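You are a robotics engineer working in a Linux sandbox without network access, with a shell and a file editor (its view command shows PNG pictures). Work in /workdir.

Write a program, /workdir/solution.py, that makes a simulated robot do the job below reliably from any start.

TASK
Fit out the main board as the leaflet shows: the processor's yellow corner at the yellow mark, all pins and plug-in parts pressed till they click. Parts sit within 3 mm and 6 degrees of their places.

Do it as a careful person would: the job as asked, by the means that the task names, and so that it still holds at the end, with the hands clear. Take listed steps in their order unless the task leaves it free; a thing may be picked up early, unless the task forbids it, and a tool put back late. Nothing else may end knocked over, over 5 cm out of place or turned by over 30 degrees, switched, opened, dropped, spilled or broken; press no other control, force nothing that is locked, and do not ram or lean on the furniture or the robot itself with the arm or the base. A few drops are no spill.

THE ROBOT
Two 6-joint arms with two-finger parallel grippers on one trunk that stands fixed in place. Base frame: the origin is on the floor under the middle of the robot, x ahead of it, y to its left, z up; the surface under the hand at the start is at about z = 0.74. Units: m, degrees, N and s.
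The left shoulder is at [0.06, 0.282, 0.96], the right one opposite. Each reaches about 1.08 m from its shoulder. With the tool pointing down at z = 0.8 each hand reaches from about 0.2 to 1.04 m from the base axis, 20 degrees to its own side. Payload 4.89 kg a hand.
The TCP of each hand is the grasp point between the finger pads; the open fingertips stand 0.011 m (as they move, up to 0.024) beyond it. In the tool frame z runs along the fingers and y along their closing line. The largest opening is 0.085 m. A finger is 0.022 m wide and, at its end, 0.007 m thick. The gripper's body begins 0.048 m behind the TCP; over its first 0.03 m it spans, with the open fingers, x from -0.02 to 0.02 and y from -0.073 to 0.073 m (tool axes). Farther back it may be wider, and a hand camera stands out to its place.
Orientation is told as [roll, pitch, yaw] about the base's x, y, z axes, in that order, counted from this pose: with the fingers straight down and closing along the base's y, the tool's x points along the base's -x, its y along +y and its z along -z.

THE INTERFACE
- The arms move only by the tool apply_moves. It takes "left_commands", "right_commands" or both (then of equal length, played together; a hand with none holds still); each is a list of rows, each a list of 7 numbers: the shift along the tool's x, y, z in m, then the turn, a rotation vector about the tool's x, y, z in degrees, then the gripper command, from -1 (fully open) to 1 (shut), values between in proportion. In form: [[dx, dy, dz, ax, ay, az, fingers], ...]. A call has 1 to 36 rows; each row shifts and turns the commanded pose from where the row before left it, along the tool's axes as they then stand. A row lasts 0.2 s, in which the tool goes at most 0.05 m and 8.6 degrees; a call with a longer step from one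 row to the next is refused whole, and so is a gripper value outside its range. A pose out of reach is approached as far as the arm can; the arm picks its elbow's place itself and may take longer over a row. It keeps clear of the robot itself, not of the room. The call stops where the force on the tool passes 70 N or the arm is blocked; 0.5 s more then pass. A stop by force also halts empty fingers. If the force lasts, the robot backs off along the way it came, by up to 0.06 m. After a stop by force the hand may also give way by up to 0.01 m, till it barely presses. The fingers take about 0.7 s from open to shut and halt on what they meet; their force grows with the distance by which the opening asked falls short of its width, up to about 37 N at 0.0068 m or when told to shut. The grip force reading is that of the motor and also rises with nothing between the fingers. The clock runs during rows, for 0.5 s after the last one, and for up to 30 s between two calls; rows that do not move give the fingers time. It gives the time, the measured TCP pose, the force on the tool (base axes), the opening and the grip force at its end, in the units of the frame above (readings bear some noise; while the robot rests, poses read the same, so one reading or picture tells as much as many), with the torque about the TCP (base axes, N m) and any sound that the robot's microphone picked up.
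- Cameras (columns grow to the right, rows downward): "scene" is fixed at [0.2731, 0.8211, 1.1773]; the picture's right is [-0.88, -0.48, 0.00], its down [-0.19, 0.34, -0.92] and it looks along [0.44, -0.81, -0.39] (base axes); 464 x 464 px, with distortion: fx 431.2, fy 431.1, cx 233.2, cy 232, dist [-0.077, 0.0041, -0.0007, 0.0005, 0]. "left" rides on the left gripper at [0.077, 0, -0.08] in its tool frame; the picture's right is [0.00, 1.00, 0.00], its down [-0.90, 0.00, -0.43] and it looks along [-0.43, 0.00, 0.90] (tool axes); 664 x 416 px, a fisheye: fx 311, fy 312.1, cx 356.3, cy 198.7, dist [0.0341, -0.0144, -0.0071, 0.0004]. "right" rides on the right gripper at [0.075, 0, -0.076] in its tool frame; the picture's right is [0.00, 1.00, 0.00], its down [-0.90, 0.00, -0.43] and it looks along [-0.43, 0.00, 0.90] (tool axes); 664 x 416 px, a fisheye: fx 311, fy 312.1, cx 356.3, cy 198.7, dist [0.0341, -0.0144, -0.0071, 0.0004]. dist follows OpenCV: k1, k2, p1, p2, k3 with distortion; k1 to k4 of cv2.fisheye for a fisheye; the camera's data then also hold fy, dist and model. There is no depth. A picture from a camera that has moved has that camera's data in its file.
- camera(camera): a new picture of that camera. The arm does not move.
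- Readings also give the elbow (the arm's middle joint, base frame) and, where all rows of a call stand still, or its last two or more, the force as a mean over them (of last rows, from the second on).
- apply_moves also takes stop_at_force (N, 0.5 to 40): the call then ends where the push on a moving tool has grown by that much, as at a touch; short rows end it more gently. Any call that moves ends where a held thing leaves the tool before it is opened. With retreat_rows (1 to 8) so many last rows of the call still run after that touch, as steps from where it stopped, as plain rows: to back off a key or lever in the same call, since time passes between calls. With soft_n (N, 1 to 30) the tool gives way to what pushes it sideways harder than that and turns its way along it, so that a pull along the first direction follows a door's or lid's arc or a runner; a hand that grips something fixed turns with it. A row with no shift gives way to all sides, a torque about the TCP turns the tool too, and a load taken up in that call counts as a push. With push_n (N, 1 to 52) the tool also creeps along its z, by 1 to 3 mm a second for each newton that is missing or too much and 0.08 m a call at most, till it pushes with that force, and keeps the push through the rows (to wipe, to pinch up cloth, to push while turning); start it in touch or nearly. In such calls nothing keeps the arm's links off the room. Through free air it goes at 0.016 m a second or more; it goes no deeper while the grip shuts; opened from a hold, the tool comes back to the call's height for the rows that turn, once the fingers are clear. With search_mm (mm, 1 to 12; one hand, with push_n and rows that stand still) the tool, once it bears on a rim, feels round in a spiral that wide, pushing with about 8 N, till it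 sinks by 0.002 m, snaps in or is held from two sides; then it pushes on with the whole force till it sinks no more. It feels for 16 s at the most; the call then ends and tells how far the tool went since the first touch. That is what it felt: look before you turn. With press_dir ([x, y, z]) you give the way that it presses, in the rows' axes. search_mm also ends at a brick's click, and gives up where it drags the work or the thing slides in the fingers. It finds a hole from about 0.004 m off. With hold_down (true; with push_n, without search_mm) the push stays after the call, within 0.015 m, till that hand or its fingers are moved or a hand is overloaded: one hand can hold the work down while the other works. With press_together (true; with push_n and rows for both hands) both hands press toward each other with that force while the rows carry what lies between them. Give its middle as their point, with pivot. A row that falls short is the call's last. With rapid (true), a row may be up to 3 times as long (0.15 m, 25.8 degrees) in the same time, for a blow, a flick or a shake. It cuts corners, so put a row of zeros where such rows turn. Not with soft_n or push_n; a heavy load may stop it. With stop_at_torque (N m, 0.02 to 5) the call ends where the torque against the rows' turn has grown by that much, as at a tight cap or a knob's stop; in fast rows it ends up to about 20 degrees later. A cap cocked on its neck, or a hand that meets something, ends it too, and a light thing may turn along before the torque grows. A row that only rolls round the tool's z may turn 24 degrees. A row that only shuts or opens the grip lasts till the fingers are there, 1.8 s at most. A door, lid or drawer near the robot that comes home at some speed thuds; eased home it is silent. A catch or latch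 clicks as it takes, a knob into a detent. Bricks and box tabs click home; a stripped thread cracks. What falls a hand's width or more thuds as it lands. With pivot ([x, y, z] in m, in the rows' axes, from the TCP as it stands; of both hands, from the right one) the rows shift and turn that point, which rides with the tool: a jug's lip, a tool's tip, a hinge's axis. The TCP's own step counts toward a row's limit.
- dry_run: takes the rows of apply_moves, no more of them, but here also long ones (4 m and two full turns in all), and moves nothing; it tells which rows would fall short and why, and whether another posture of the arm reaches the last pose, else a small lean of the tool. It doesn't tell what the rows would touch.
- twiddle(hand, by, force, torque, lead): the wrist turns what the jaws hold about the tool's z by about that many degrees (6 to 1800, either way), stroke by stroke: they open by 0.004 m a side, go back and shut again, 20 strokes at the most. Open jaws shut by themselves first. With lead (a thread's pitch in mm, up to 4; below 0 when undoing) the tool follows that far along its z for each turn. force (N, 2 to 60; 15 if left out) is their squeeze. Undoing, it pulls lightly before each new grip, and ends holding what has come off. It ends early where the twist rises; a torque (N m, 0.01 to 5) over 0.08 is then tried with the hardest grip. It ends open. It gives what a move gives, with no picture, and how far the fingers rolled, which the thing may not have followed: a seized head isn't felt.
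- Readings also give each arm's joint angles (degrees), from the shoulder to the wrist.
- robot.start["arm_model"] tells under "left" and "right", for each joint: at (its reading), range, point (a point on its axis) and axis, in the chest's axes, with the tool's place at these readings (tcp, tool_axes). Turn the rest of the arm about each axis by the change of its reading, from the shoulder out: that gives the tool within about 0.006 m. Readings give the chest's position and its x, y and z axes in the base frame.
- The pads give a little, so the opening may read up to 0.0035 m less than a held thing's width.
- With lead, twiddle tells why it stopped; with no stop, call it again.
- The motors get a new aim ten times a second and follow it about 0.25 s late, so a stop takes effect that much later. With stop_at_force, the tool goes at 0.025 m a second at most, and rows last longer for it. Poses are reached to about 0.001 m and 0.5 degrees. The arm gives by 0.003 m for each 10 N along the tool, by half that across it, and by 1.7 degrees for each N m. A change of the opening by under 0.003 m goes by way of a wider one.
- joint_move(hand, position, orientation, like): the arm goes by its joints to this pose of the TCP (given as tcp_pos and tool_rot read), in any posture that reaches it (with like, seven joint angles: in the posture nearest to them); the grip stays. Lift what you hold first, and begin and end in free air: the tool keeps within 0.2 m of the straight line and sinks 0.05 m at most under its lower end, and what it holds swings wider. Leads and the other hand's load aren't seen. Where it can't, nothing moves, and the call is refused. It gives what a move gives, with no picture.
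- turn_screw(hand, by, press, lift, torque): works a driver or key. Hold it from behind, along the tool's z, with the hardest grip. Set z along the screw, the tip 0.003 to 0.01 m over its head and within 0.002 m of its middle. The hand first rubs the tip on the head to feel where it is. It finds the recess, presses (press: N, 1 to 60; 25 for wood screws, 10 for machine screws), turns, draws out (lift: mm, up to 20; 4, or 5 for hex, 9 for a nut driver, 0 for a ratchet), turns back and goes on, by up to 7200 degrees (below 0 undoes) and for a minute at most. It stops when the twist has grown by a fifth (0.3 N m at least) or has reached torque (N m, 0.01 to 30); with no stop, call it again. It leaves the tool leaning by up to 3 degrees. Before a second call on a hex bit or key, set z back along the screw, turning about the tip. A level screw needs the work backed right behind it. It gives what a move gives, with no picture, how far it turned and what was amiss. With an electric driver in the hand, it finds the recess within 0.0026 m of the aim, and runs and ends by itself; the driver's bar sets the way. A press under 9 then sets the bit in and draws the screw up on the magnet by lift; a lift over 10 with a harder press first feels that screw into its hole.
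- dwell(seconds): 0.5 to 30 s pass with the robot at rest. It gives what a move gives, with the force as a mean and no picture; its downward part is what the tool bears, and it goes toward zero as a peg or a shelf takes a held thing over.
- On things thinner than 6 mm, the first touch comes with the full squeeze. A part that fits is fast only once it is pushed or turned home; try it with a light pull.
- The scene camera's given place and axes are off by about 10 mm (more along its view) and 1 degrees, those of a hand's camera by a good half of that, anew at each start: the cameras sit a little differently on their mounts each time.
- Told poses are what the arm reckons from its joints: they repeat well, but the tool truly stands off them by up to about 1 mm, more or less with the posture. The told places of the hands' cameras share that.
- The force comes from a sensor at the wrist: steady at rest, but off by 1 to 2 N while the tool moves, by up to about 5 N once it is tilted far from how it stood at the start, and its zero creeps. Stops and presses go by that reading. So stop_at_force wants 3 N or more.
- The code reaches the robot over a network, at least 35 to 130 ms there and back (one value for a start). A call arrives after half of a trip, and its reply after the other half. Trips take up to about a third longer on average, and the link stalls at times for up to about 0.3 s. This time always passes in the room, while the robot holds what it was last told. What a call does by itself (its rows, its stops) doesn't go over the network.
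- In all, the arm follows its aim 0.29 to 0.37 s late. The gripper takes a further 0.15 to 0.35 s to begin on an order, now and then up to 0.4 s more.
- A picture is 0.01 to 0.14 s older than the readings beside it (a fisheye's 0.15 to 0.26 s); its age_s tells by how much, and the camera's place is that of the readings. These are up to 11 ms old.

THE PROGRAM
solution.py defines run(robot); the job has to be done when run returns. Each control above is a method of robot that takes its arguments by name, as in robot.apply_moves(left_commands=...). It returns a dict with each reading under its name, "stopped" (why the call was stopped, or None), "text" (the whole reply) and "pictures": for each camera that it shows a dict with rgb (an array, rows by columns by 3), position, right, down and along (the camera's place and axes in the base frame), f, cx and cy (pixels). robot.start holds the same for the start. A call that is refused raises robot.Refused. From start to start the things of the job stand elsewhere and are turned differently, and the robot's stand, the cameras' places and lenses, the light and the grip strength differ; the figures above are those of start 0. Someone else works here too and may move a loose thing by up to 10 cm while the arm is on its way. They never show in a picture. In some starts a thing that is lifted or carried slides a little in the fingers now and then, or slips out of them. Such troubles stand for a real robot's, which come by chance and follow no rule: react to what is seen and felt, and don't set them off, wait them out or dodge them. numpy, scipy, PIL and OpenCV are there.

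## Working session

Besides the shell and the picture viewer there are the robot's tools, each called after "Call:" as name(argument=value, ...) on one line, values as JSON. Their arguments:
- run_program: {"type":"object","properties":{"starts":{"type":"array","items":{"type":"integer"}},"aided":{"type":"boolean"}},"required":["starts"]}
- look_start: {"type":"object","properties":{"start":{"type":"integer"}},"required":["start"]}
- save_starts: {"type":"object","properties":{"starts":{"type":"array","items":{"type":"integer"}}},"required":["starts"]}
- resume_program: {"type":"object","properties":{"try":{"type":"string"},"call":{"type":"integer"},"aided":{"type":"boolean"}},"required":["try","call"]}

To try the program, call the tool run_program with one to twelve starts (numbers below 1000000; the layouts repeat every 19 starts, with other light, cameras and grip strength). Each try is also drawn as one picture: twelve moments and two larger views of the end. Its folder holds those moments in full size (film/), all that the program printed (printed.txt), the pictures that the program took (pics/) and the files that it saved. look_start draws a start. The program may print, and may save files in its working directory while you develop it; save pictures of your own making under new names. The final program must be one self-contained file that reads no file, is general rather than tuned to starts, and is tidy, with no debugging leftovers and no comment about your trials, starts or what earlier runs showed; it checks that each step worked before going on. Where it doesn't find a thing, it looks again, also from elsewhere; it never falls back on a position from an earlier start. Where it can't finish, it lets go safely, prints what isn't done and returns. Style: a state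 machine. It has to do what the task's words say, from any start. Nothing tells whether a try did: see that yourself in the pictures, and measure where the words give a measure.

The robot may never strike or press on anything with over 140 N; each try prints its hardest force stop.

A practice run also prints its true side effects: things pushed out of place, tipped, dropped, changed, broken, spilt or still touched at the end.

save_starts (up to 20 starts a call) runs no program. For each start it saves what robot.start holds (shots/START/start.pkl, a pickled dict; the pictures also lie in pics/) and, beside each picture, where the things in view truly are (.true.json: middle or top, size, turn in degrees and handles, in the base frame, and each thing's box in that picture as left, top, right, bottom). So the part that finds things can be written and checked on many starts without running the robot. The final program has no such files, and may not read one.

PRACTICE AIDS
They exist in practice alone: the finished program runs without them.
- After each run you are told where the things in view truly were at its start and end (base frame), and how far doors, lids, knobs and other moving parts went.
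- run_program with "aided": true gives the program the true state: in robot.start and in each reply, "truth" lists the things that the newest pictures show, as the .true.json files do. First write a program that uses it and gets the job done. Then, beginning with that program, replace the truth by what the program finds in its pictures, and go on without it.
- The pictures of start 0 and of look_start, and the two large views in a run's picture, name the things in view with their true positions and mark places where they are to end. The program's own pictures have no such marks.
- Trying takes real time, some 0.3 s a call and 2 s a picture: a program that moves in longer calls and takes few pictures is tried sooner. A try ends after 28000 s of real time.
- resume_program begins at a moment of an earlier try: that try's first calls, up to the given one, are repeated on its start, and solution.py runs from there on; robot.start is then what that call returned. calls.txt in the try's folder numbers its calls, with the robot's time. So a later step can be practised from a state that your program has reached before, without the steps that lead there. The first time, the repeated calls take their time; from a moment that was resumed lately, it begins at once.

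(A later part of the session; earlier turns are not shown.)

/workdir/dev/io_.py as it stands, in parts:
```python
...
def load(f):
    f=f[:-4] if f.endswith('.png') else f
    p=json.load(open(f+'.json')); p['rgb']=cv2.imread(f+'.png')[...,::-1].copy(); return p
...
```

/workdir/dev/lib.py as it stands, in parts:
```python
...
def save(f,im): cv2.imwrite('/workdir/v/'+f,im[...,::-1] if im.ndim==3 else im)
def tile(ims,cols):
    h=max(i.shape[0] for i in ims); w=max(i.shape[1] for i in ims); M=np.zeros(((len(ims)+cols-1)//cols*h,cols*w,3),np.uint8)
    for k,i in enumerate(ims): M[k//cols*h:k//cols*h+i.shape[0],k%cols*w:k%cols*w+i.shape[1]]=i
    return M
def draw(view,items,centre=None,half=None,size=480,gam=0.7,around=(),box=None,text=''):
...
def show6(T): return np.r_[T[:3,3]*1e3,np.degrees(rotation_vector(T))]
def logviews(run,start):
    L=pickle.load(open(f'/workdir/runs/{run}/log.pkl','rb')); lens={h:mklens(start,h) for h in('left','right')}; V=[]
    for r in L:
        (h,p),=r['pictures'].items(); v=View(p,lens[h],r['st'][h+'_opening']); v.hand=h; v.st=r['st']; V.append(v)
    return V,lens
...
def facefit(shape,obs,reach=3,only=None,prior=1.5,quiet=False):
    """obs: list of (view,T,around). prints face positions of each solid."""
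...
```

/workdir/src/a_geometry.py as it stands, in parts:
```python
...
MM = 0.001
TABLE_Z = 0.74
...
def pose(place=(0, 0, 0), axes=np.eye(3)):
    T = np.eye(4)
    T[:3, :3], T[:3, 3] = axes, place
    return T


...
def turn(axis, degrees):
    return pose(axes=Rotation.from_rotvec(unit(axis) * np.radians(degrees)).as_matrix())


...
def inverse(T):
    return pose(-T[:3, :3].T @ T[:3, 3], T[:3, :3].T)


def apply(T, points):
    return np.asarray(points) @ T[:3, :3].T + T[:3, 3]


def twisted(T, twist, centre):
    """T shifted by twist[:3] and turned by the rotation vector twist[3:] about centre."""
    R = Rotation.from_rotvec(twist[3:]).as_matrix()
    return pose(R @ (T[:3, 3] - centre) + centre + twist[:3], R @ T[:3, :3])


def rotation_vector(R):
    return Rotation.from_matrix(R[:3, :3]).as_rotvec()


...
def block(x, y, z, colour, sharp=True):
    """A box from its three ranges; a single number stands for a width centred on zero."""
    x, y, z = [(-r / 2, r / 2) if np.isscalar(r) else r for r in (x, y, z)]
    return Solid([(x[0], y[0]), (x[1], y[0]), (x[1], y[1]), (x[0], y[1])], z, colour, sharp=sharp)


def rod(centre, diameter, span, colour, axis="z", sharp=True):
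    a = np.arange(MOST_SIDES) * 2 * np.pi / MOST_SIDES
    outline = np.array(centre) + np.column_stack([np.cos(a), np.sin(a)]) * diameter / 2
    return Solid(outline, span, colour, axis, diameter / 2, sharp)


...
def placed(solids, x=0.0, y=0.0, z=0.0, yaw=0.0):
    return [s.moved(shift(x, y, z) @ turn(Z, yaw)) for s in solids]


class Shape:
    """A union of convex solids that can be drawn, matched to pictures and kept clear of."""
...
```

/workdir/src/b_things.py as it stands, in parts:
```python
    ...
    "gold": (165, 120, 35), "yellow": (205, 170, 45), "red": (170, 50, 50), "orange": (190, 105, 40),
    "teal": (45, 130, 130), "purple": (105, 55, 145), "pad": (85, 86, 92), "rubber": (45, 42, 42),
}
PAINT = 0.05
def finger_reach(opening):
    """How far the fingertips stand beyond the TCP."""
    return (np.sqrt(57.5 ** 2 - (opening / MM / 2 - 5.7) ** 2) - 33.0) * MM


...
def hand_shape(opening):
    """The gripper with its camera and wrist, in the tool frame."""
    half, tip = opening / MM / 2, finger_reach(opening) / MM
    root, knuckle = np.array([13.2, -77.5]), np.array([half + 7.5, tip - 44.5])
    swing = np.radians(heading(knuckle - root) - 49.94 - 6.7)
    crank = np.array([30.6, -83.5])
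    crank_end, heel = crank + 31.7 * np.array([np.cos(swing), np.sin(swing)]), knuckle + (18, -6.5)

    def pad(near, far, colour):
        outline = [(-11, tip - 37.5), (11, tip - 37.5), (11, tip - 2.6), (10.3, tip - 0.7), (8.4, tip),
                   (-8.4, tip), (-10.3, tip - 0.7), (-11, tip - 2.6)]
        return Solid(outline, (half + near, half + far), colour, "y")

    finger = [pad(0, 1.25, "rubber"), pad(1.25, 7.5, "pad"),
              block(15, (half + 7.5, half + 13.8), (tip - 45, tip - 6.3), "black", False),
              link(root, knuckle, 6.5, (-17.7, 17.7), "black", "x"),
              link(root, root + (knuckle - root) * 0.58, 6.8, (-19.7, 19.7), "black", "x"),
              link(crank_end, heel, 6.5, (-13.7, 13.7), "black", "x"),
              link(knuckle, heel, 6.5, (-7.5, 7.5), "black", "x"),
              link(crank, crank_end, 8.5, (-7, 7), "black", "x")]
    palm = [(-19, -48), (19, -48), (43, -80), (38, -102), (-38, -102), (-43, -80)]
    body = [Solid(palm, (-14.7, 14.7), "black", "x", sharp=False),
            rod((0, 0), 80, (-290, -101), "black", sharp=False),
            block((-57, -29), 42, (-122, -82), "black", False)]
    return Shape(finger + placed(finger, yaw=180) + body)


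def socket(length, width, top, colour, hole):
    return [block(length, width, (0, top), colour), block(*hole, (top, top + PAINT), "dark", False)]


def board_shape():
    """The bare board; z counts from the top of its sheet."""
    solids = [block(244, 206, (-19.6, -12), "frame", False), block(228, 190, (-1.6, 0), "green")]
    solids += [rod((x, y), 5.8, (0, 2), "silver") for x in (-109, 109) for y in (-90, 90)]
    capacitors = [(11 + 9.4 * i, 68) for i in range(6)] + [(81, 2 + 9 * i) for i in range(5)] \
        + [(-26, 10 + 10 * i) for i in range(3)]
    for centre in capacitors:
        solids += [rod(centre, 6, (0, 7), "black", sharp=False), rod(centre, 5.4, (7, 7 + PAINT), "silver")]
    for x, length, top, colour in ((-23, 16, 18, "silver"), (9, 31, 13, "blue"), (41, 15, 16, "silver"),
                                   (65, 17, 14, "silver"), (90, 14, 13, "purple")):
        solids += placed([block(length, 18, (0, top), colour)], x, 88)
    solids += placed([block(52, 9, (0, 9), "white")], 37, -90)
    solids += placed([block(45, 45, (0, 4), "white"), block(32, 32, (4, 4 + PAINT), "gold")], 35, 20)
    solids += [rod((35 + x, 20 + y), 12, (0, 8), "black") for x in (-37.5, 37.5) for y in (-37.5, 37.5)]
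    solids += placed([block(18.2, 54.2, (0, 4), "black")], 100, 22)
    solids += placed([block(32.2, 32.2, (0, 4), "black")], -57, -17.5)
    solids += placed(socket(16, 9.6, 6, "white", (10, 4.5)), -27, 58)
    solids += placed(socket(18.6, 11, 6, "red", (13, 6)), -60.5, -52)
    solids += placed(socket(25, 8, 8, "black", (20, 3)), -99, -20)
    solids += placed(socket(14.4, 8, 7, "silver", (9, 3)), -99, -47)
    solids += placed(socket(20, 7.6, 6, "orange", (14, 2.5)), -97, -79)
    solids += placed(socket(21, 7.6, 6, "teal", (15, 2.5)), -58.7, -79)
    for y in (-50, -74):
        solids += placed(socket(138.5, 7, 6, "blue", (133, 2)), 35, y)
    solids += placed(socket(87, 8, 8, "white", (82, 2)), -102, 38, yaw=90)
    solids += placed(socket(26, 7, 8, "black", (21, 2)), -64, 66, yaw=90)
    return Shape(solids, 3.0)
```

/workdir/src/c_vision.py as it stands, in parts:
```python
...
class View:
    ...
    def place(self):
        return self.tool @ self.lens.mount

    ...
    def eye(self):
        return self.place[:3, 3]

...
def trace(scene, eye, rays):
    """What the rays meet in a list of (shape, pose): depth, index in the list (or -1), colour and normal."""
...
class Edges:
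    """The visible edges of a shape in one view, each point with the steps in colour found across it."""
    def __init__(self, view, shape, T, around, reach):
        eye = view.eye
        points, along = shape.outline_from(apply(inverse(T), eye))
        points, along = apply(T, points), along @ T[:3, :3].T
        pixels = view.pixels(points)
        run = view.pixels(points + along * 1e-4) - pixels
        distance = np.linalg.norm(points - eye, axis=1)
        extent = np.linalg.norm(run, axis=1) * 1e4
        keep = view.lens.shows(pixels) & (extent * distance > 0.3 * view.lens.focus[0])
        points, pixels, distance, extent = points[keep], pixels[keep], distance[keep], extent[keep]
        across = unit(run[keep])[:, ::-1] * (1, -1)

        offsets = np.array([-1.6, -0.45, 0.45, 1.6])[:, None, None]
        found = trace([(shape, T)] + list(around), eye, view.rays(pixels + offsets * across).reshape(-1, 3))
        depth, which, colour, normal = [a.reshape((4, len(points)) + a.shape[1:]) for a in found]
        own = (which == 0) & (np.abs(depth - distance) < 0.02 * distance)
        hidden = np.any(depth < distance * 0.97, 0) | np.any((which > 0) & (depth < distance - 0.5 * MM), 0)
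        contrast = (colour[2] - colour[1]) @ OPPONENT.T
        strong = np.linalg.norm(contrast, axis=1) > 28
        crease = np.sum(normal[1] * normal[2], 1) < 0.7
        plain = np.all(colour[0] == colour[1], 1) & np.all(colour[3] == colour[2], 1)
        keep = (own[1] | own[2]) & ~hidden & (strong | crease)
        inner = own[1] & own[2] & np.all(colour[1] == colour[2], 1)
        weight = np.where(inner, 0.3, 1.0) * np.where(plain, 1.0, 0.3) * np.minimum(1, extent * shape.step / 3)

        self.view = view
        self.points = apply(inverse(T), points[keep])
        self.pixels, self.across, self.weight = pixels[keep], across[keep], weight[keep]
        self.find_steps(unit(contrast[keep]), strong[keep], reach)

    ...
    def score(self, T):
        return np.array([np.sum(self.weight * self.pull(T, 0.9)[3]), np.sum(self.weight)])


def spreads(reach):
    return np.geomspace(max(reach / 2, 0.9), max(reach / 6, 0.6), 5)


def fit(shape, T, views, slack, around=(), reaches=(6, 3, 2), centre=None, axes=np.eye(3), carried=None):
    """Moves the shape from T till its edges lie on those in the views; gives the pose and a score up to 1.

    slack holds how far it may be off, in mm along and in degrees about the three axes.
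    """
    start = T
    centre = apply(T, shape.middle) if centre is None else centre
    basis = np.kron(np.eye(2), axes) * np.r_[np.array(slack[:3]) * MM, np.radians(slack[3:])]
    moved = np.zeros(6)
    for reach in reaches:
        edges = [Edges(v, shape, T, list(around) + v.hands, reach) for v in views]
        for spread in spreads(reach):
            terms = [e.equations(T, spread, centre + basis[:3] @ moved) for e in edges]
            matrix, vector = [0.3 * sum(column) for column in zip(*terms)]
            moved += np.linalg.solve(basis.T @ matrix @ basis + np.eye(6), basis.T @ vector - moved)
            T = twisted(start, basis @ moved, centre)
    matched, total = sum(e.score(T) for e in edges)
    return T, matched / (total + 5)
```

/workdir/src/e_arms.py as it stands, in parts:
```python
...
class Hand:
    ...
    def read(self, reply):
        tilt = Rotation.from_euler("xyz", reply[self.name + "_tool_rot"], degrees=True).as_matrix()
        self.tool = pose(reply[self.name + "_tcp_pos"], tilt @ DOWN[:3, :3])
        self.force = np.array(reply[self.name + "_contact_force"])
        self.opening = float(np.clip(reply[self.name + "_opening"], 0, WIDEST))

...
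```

View /workdir/v/m.png

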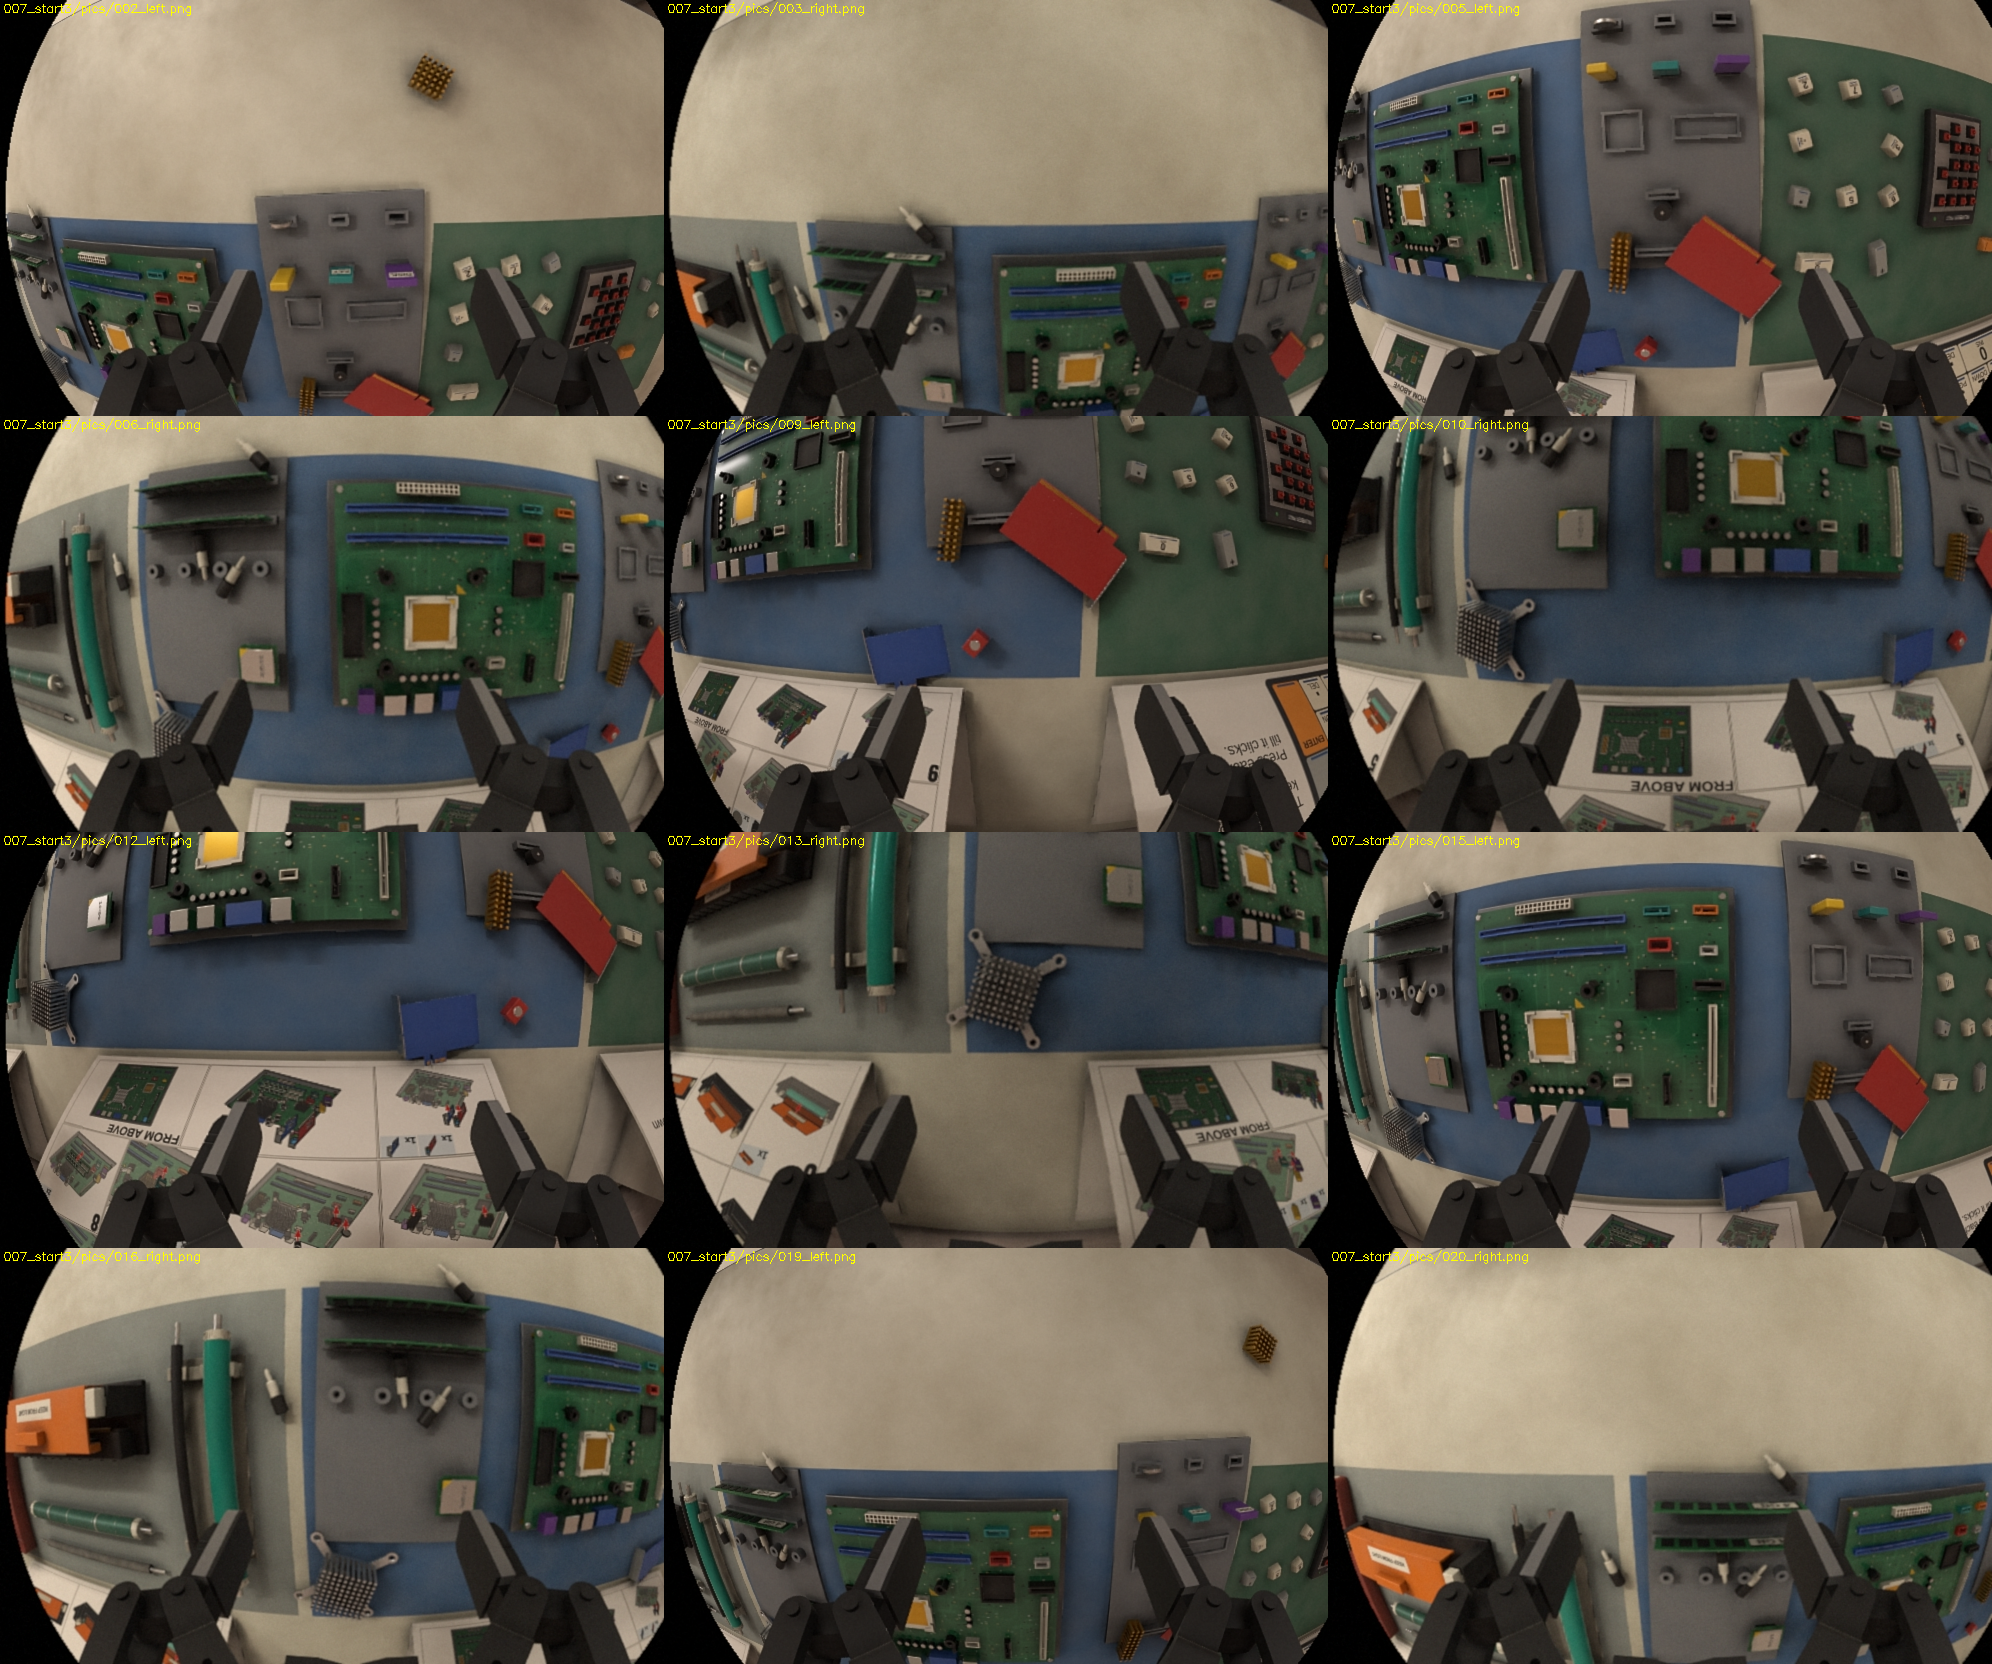

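```bash
cd /workdir; python3 - <<'E'
import re
s=open('src/b_things.py').read()
a=s.index('def socket(')
s=s[:a]+'''def socket(length, width, top, colour, hole):
    return [block(length, width, (0, top), colour), block(*hole, (top, top + PAINT), "dark", False)]


def board_shape():
    """The bare board; z counts from the top of its sheet."""
    solids = [block(244, 206, (-19.6, -13), "frame", False), block((-115.5, 113.5), 191, (-1.6, 0), "green")]
    solids += [rod((x, y), 5.3, (0, 2), "silver") for x in (-111, 109) for y in (-91, 91)]
    capacitors = [(11 + 9.5 * i, 68) for i in range(6)] + [(81, 2 + 9 * i) for i in range(5)] \\
        + [(-26, 10 + 10 * i) for i in range(3)]
    for centre in capacitors:
        solids += [rod(centre, 6, (0, 7.2), "black", sharp=False), rod(centre, 5.4, (7.2, 7.2 + PAINT), "silver")]
    for x, top, colour in (((-31, -15), 16, "silver"), ((-7, 24), 13, "blue"), ((33, 49), 16, "silver"),
                           ((57, 75), 18, "silver"), ((83, 97), 14, "purple")):
        solids += [block(x, (79, 97), (0, top), colour)]
    solids += placed([block(52, 9, (0, 8), "white")], 37, -89.7)
    solids += placed([block(44.5, 44.5, (0, 5), "white"), block(32, 32, (5, 5 + PAINT), "gold")], 35, 20)
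    solids += [rod((35 + x, 20 + y), 12, (0, 9.5), "black") for x in (-37.5, 37.5) for y in (-37.5, 37.5)]
    solids += placed([block(18.6, 54.8, (0, 4.6), "black")], 100, 22)
    solids += placed([block(32.8, 32.8, (0, 4.6), "black")], -57, -17)
    solids += placed(socket(15.2, 9.1, 8.2, "white", (10, 4.5)), -27, 58)
    solids += placed(socket(18.2, 10.5, 8.2, "red", (13, 6)), -61, -52)
    solids += placed(socket(24.8, 8, 10.3, "black", (20, 3)), -99, -20)
    solids += placed(socket(13.8, 7.5, 7.6, "silver", (9, 3)), -99, -47)
    solids += placed(socket(19.3, 7.5, 7.1, "orange", (14, 2.5)), -97, -79)
    solids += placed(socket(21.2, 7.5, 7.1, "teal", (15, 2.5)), -59, -79)
    for y in (-50, -74):
        solids += placed(socket(138.4, 6.6, 6, "blue", (133, 2)), 35, y)
    solids += placed(socket(85.2, 6.7, 9.3, "white", (81, 2)), -102, 38, yaw=90)
    solids += placed(socket(26, 6.3, 8.8, "black", (21, 2)), -64, 66, yaw=90)
    return Shape(solids, 3.0)


BOARD = board_shape()
BOARD_Z = TABLE_Z + 19.6 * MM
'''
open('src/b_things.py','w').write(s)
s=open('src/c_vision.py').read()
a=s.index('def fit(')
s=s[:a]+'''class Fit:
    """A shape moved from a first guess till its edges lie on those in the views.

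    slack holds how far the guess may be off, in mm along and in degrees about the three axes.
    The score is the share of the edges that were found where they should be.
    """

    def __init__(self, shape, guess, views, slack, around=(), reaches=(6, 3, 2), centre=None, axes=np.eye(3)):
        self.pose = guess
        self.centre = apply(guess, shape.middle) if centre is None else centre
        self.basis = np.kron(np.eye(2), axes) * np.r_[np.array(slack[:3]) * MM, np.radians(slack[3:])]
        moved = np.zeros(6)
        for reach in reaches:
            self.edges = [Edges(v, shape, self.pose, list(around) + v.hands, reach) for v in views]
            for spread in spreads(reach):
                matrix, vector = self.equations(spread, self.centre + self.basis[:3] @ moved)
                self.doubt = np.linalg.inv(self.basis.T @ matrix @ self.basis + np.eye(6))
                moved += self.doubt @ (self.basis.T @ vector - moved)
                self.pose = twisted(guess, self.basis @ moved, self.centre)
        self.matched, self.seen = sum(e.score(self.pose) for e in self.edges)
        self.score = self.matched / (self.seen + 5)

    def equations(self, spread, centre):
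        terms = [e.equations(self.pose, spread, centre) for e in self.edges]
        return [0.3 * sum(column) for column in zip(*terms)]


def skew(v):
    return np.cross(np.eye(3), v)


def twist_between(A, B, centre):
    """The twist about centre that takes A to B."""
    step = B @ inverse(A)
    return np.r_[apply(step, centre) - centre, rotation_vector(step)]


def rough_mount(lens, views):
    """Sets the lens on its mount by the open fingers, which stand out in the mean of several pictures."""
    mean = copy.copy(views[0])
    mean.rgb, mean.others = np.mean([v.rgb for v in views], axis=0), []
    fingers, axes = hand_shape(mean.opening), mean.place[:3, :3]
    fits = [Fit(fingers, pose(axes @ (x * MM, y * MM, z * MM)) @ mean.tool, [mean], (6, 6, 8, 0.3, 0.3, 0.3),
                reaches=(12, 6, 3), centre=mean.eye, axes=axes)
            for x, y, z in [(0, 0, 0), (0, 0, -13), (0, 0, 13), (5, 0, 0), (-5, 0, 0), (0, 5, 0), (0, -5, 0)]]
    best = max(fits, key=lambda f: f.score)
    lens.mount = inverse(best.pose) @ mean.place
    return best.score


def fine_mount(lens, views, board):
    """Sets the lens on its mount so that the fingers and the board agree in all views; gives the board's pose."""
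    play = np.diag(np.r_[[0.3 * MM] * 3, np.radians([0.05] * 3)] ** 2)
    for reaches in ((8, 4, 2), (3, 2)):
        centre = board[:3, 3]
        known = np.r_[[10 * MM] * 3, np.radians([0.5] * 3), [0.3 * MM + 0.01] * 3, np.radians([0.05, 0.05, 5])] ** -2
        matrix, vector = np.diag(known), np.zeros(12)
        vector[:6] = known[:6] * twist_between(lens.mount, lens.told, np.zeros(3))
        vector[9:11] = known[9:11] * np.cross(board[:3, 2], Z)[:2]
        for view in views:
            R, tcp = view.tool[:3, :3], view.tool[:3, 3]
            sightings = [(Fit(hand_shape(view.opening), view.tool, [view], (1, 1, 1, 0.3, 0.3, 0.3), reaches=reaches[1:],
                              centre=tcp), view.tool, tcp, 0),
                         (Fit(BOARD, board, [view], (3, 3, 3, 0.6, 0.6, 1), reaches=reaches), board, centre, 1)]
            for found, expected, about, on_board in sightings:
                if found.score > 0.4:
                    H, g = found.equations(0.6, about)
                    g = g + H @ twist_between(expected, found.pose, about)
                    soften = np.linalg.inv(np.eye(6) + H @ play)
                    J = np.hstack([-np.block([[R, -skew(about - tcp) @ R], [0 * R, R]]), on_board * np.eye(6)])
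                    matrix, vector = matrix + J.T @ soften @ H @ J, vector + J.T @ soften @ g
        change = np.linalg.solve(matrix, vector)
        lens.mount = twisted(lens.mount, change[:6], np.zeros(3))
        board = twisted(board, change[6:], centre)
    return board
'''
s=s.replace('''found = trace([(shape, T)] + list(around), eye,''','''others = [(other, place) for other, place in around if other is not shape]
        found = trace([(shape, T)] + others, eye,''')
open('src/c_vision.py','w').write(s)
E
cat >> dev/lib.py <<'E'
sys.path.insert(0,'/workdir/dev')
def srun(s): return ('007' if s<10 else '008')+f'_start{s}'
def struth(s):
    L=pickle.load(open(f'/workdir/runs/{srun(s)}/log.pkl','rb')); T={}
    for l in L:
        for t in l['truth']: T[(t['name'],tuple(t['centre']))]=t
    return [T[k] for k in sorted(T)]
def boardpose(tr):
    t=[t for t in tr if t['name']=='main board'][0]; return pose((*t['centre'][:2],BOARD_Z),turn(Z,t['yaw'])[:3,:3])
def mounterr(l): return show6(inverse(l.told)@l.mount)
E
python3 -c "
import numpy as np
v=np.array([1.,2,3]); w=np.array([.3,.1,-2]); print(np.cross(np.eye(3),v)@w, np.cross(v,w))"
cat > /tmp/t.py <<'E'
exec(open('/workdir/dev/lib.py').read())
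ims=[]
for s in (6,9,3):
    V,lens=logviews(srun(s),s); B=boardpose(struth(s))
    for h in lens:
        vs=[v for v in V if v.hand==h]; t=time.time()
        sc=rough_mount(lens[h],vs[:6]); print(s,h,'%.2f'%sc,mounterr(lens[h]),time.time()-t)
        b=fine_mount(lens[h],vs,B); print('   fine',mounterr(lens[h]),show6(b),time.time()-t)
        if s==6: ims+=[draw(v,[(hand_shape(v.opening),v.tool)],box=(170,220,300,350) if k==0 else (290,190,420,320),size=650) for k,v in enumerate((vs[0],vs[7],vs[8]))]
save('m.png',tile(ims,3))
E
python3 /tmp/t.py
```

```text
[-4.3  2.9 -0.5] [-4.3  2.9 -0.5]
6 left 0.39 [-2.57  4.2   2.5   0.05 -0.02  0.07] 0.1366579532623291
   fine [-2.01  3.7   2.6   0.09 -0.14  0.18] [619.73  40.02 759.5    0.04   0.13 -89.89] 1.5991601943969727
6 right 0.40 [-1.44 -1.79 -8.05  0.04 -0.09 -0.22] 0.1316845417022705
   fine [-0.42 -0.92 -7.96  0.24 -0.42 -0.34] [620.01  39.36 759.5    0.06   0.07 -90.1 ] 1.4499871730804443
9 left 0.37 [-2.92  0.85 -2.31  0.06 -0.02 -0.01] 0.12912416458129883
   fine [-1.72  0.42 -2.59 -0.25  0.16 -0.05] [619.25  40.23 760.78   0.03   0.04 -90.03] 1.6145765781402588
9 right 0.43 [ 2.79  2.65 10.84  0.03 -0.06 -0.16] 0.13068008422851562
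   fine [ 3.37  3.   11.24 -0.25 -0.21 -0.08] [620.22  38.82 759.49  -0.01  -0.   -90.06] 1.4889857769012451
3 left 0.41 [-4.9  -4.26 -0.1   0.06  0.04  0.11] 0.1312122344970703
   fine [-3.12 -5.04  0.1  -0.33 -0.49  0.36] [616.39 145.8  758.83  -0.02   0.13 -89.58] 1.4960293769836426
3 right 0.41 [ 0.67 -3.07 -4.67  0.01  0.04  0.06] 0.13182997703552246
   fine [ 2.   -1.32 -5.    0.68 -0.29  0.46] [618.03 146.33 759.73   0.04   0.07 -89.55] 1.4558193683624268
```

View /workdir/v/m.png

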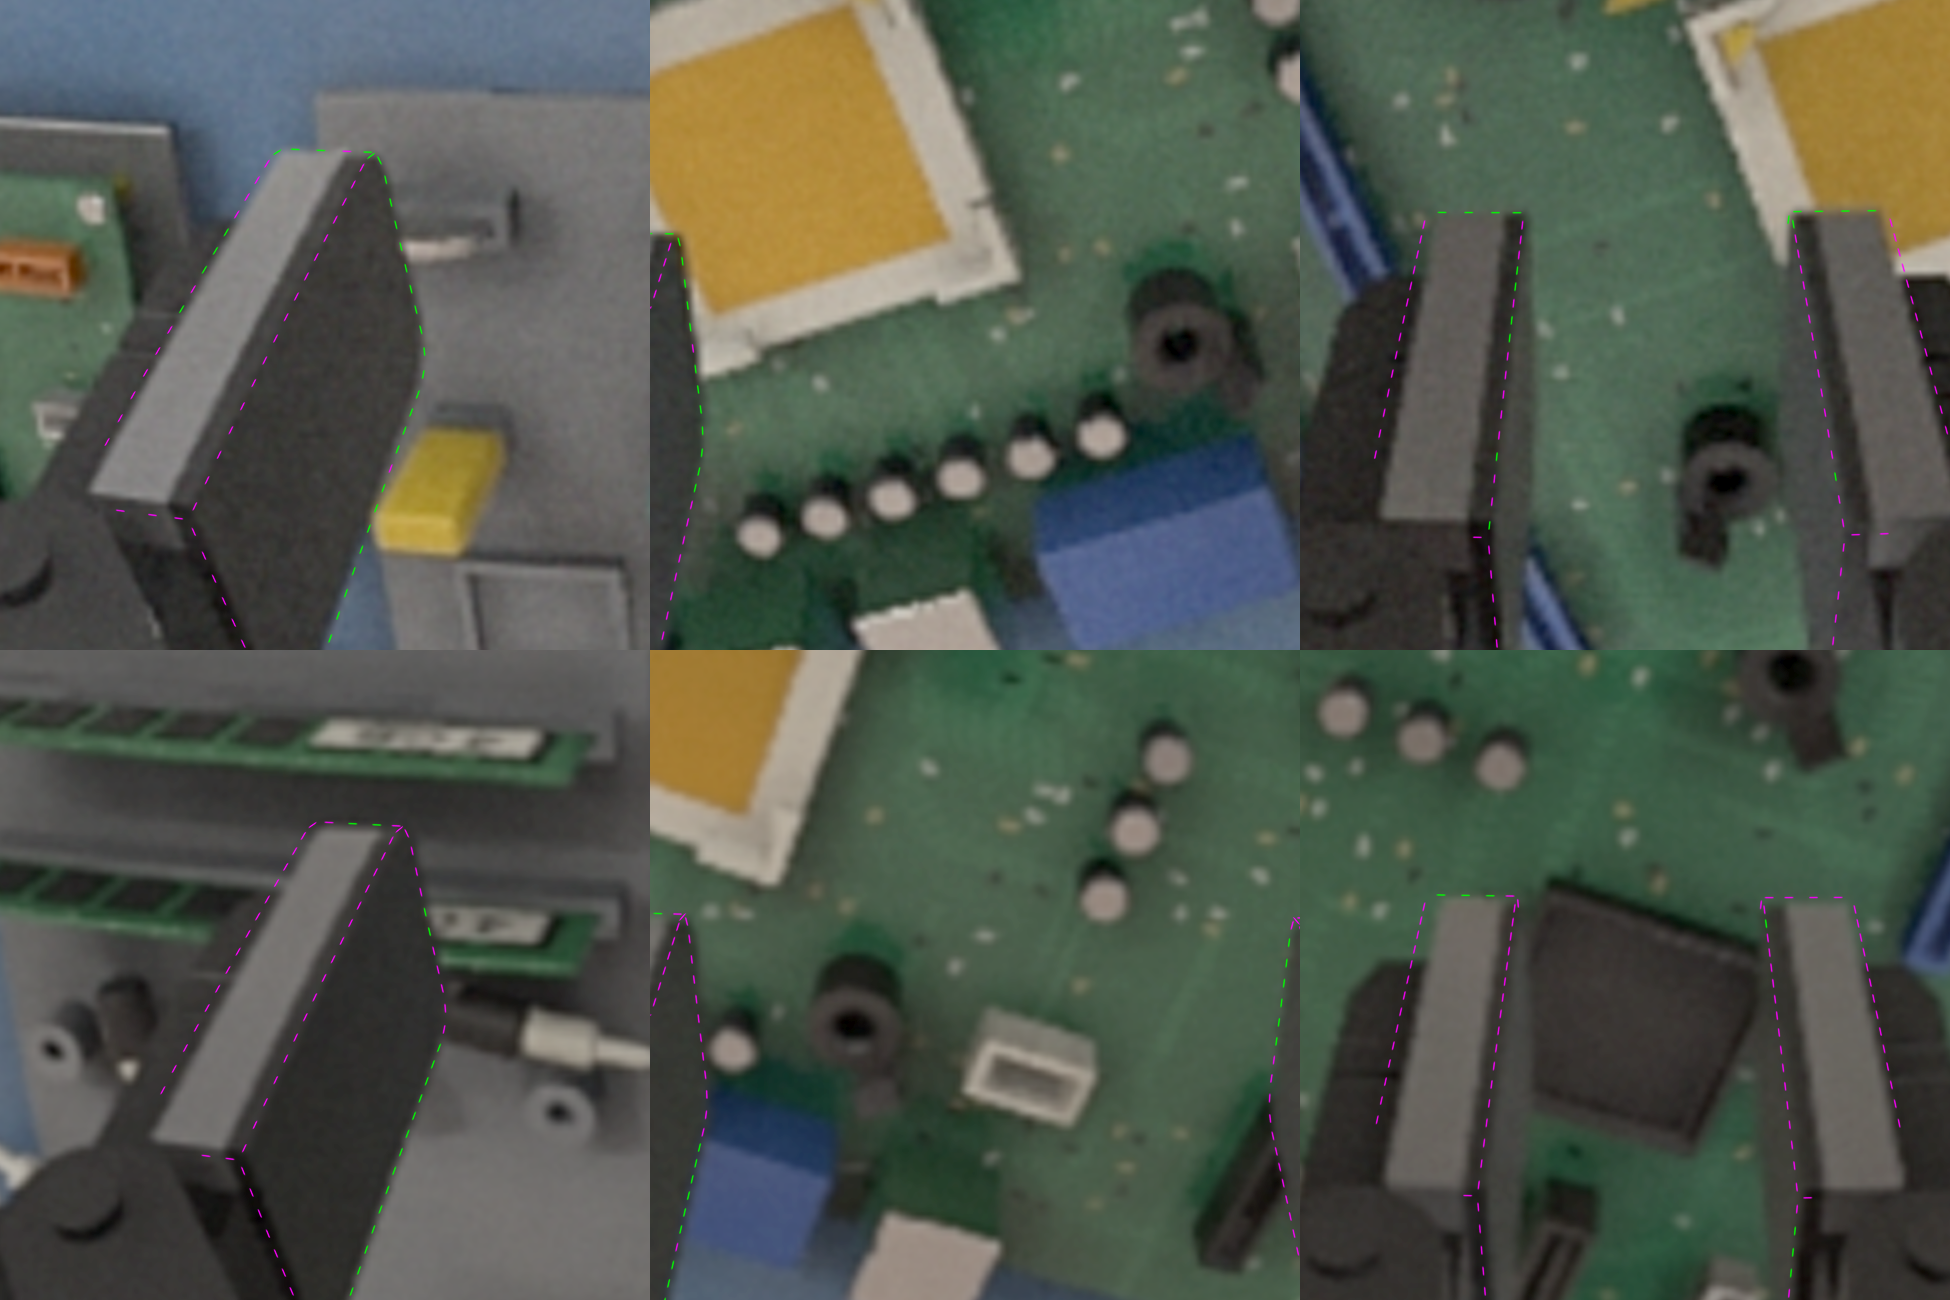

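```bash
cd /workdir; python3 - <<'E'
s=open('src/b_things.py').read()
s=s.replace('"pad": (85, 86, 92)','"pad": (100, 100, 104)')
s=s.replace('''        outline = [(-11, tip - 37.5), (11, tip - 37.5), (11, tip - 2.6), (10.3, tip - 0.7), (8.4, tip),
                   (-8.4, tip), (-10.3, tip - 0.7), (-11, tip - 2.6)]''','''        outline = [(-11, tip - 37.0), (11, tip - 37.0), (11, tip - 2.9), (10.2, tip - 0.8), (8.1, tip),
                   (-8.1, tip), (-10.2, tip - 0.8), (-11, tip - 2.9)]''')
s=s.replace('pad(0, 1.25, "rubber"), pad(1.25, 7.5, "pad")','pad(0, 1.5, "rubber"), pad(1.5, 6.5, "pad")').replace('(half + 7.5, half + 13.8)','(half + 6.5, half + 13.8)')
open('src/b_things.py','w').write(s)
E
cat > /tmp/t.py <<'E'
exec(open('/workdir/dev/lib.py').read())
obs={}; ims=[]
for s in (0,1,2,3,6,9,12,15):
    V,lens=logviews(srun(s),s); B=boardpose(struth(s))
    for h in lens:
        vs=[v for v in V if v.hand==h]; t=time.time()
        sc=rough_mount(lens[h],vs[:6]); m0=mounterr(lens[h])
        b=fine_mount(lens[h],vs,B); print(s,h,'%.2f'%sc,mounterr(lens[h]),show6(b),[v.opening for v in vs[5:]])
        for v in vs[4:]:
            v.rgb=v.rgb.copy(); obs.setdefault(round(v.opening,2),[]).append(v)
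        if s==6: ims+=[draw(v,[(hand_shape(v.opening),v.tool)],box=(170,220,300,350) if k==0 else (290,190,420,320),size=650) for k,v in enumerate((vs[0],vs[8])) ]
for o,vs in obs.items():
    m=float(np.median([v.opening for v in vs])); print('opening',m,'half',m*500,'tip',finger_reach(m)*1e3,len(vs))
    facefit(hand_shape(m),[(v,v.tool,[]) for v in vs if abs(v.opening-m)<0.00015],reach=3)
save('m.png',tile(ims,2))
E
python3 /tmp/t.py
```

```text
0 left 0.68 [ 5.34 -0.48  6.12  0.3  -0.01 -0.23] [ 655.83   42.5   759.32    0.1     0.05 -172.95] [0.085, 0.085, 0.0503, 0.0204]
0 right 0.68 [ -1.25  -1.07 -18.17   0.18  -0.27   0.15] [ 654.22   43.32  758.84   -0.02    0.12 -173.01] [0.085, 0.085, 0.0503, 0.0204]
1 left 0.60 [-4.48 -4.29  0.91 -0.5   0.44 -0.16] [578.73  35.93 759.39  -0.01   0.13 -91.86] [0.085, 0.085, 0.0504, 0.0203]
1 right 0.64 [-0.06 -3.79 -1.64 -0.59  0.58 -0.24] [579.74  34.11 759.39  -0.02   0.12 -91.96] [0.085, 0.085, 0.0499, 0.02]
2 left 0.62 [ 6.08  2.02 -1.13 -0.05  0.05 -0.01] [696.22 145.01 759.08  -0.04   0.03 -90.68] [0.085, 0.085, 0.0505, 0.0203]
2 right 0.40 [ 7.13  4.17  4.11 -0.07  0.58 -0.37] [695.42 145.28 758.9   -0.06   0.07 -90.67] [0.085, 0.085, 0.0505, 0.0203]
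3 left 0.63 [-3.28 -4.23  0.56 -0.26 -0.49  0.38] [616.78 145.66 758.54  -0.04   0.15 -89.59] [0.085, 0.085, 0.0505, 0.0205]
3 right 0.60 [ 1.68 -0.94 -4.79  0.7  -0.25  0.39] [618.1  146.21 759.62   0.04   0.08 -89.48] [0.085, 0.085, 0.0505, 0.0205]
6 left 0.65 [-2.12  4.35  2.99  0.14 -0.13  0.24] [619.96  39.96 759.21   0.03   0.15 -89.95] [0.085, 0.085, 0.0505, 0.0205]
6 right 0.61 [-0.71 -0.49 -7.79  0.29 -0.39 -0.39] [620.1   39.24 759.43   0.06   0.09 -90.05] [0.085, 0.085, 0.0505, 0.0205]
9 left 0.58 [-3.16  0.93 -1.9  -0.19  0.27  0.04] [619.32  39.52 760.     0.06   0.1  -90.1 ] [0.085, 0.085, 0.0503, 0.0204]
9 right 0.65 [ 3.06  3.13 11.62 -0.23 -0.17 -0.09] [620.3   38.72 759.21  -0.01   0.02 -90.05] [0.085, 0.085, 0.0503, 0.0204]
12 left 0.63 [ 0.7   0.31 -1.27 -0.28 -0.12  0.08] [688.17  66.12 758.59   0.04  -0.04   1.07] [0.085, 0.085, 0.0505, 0.0205]
12 right 0.64 [ 1.16 -0.33  5.91  0.5  -0.01 -0.4 ] [688.2   65.04 759.84  -0.02  -0.08   0.95] [0.085, 0.085, 0.0505, 0.0205]
15 left 0.66 [-1.34  2.66  1.12 -0.4  -0.11 -0.5 ] [530.48  40.79 759.46   0.01   0.08 -87.94] [0.085, 0.085, 0.0504, 0.0205]
15 right 0.30 [ 8.76  7.58  2.27  0.06 -0.14 -0.17] [530.03  40.94 763.48  -0.02   0.09 -88.01] [0.085, 0.085, 0.0504, 0.0205]
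opening 0.085 half 42.5 tip 11.181557238286658 48
0 rubber y[42.5? (44.0)] x[-10.7? 11.1?]c0.18 w21.85 z[-26.0? 11.2?]c-7.40 w37.23 /[(-0.8) -0.6? (-0.5) -0.3?] m0.34
1 pad y[44.1? 49.2?] x[-10.9? 10.9?]c0.03 w21.83 z[-25.9? (11.2)]c-7.37 w37.10 /[-0.7? (0.0) (0.0) 0.0?] m0.42
8 rubber y[-42.1? (-44.0)] x[-10.2? 11.4?]c0.59 w21.59 z[-26.2? 10.8?]c-7.71 w37.01 /[(-1.1) (-1.1) -0.9? -0.0?] m0.42
9 pad y[-43.43 -48.5?] x[-10.1? 11.7?]c0.81 w21.76 z[-26.4? (11.2)]c-7.61 w37.58 /[-0.3? -0.3? (0.0) (0.0)] m0.46
opening 0.05045 half 25.225 tip 21.083494478445083 16
0 rubber y[25.2? (26.7)] x[(-10.5) (11.0)]c0.23 w21.48 z[-16.1? (21.0)]c2.48 w37.12 /[(-0.5) (-0.3) (0.1) (0.1)] m0.25
1 pad y[26.4? 31.5?] x[(-10.7) 11.6?]c0.48 w22.28 z[-16.5? (21.1)]c2.31 w37.55 /[(-0.3) (-0.2) (0.0) (0.0)] m0.43
8 rubber y[-25.0? (-26.7)] x[(-10.7) 11.3?]c0.28 w22.02 z[-15.8? (21.2)]c2.68 w37.02 /[(-0.4) (-0.3) (-0.3) (-0.2)] m0.29
9 pad y[-26.1? -31.2?] x[(-10.5) 11.9?]c0.70 w22.32 z[-16.7? (21.1)]c2.21 w37.75 /[(-0.4) -0.1? (0.0) (0.0)] m0.48
opening 0.020450000000000003 half 10.225000000000001 tip 24.32167456556028 16
0 rubber y[10.20 (11.7)] x[(-10.7) (11.0)]c0.13 w21.69 z[(-12.7) (24.3)]c5.80 w37.04 /[(-0.5) (-0.3) (0.0) (0.0)] m0.24
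1 pad y[11.57 16.6?] x[(-11.0) (12.0)]c0.54 w23.02 z[(-13.5) (24.3)]c5.41 w37.83 /[(-0.4) (-0.3) (0.0) (0.0)] m0.48
8 rubber y[-9.97 (-11.7)] x[(-10.7) (11.2)]c0.23 w21.91 z[(-12.8) (24.3)]c5.76 w37.12 /[(-0.4) (-0.3) (0.0) (0.0)] m0.26
9 pad y[-11.39 -16.4?] x[(-11.0) 11.9?]c0.46 w22.94 z[(-13.1) (24.3)]c5.62 w37.40 /[(-0.3) (-0.2) (0.0) (0.0)] m0.47
```

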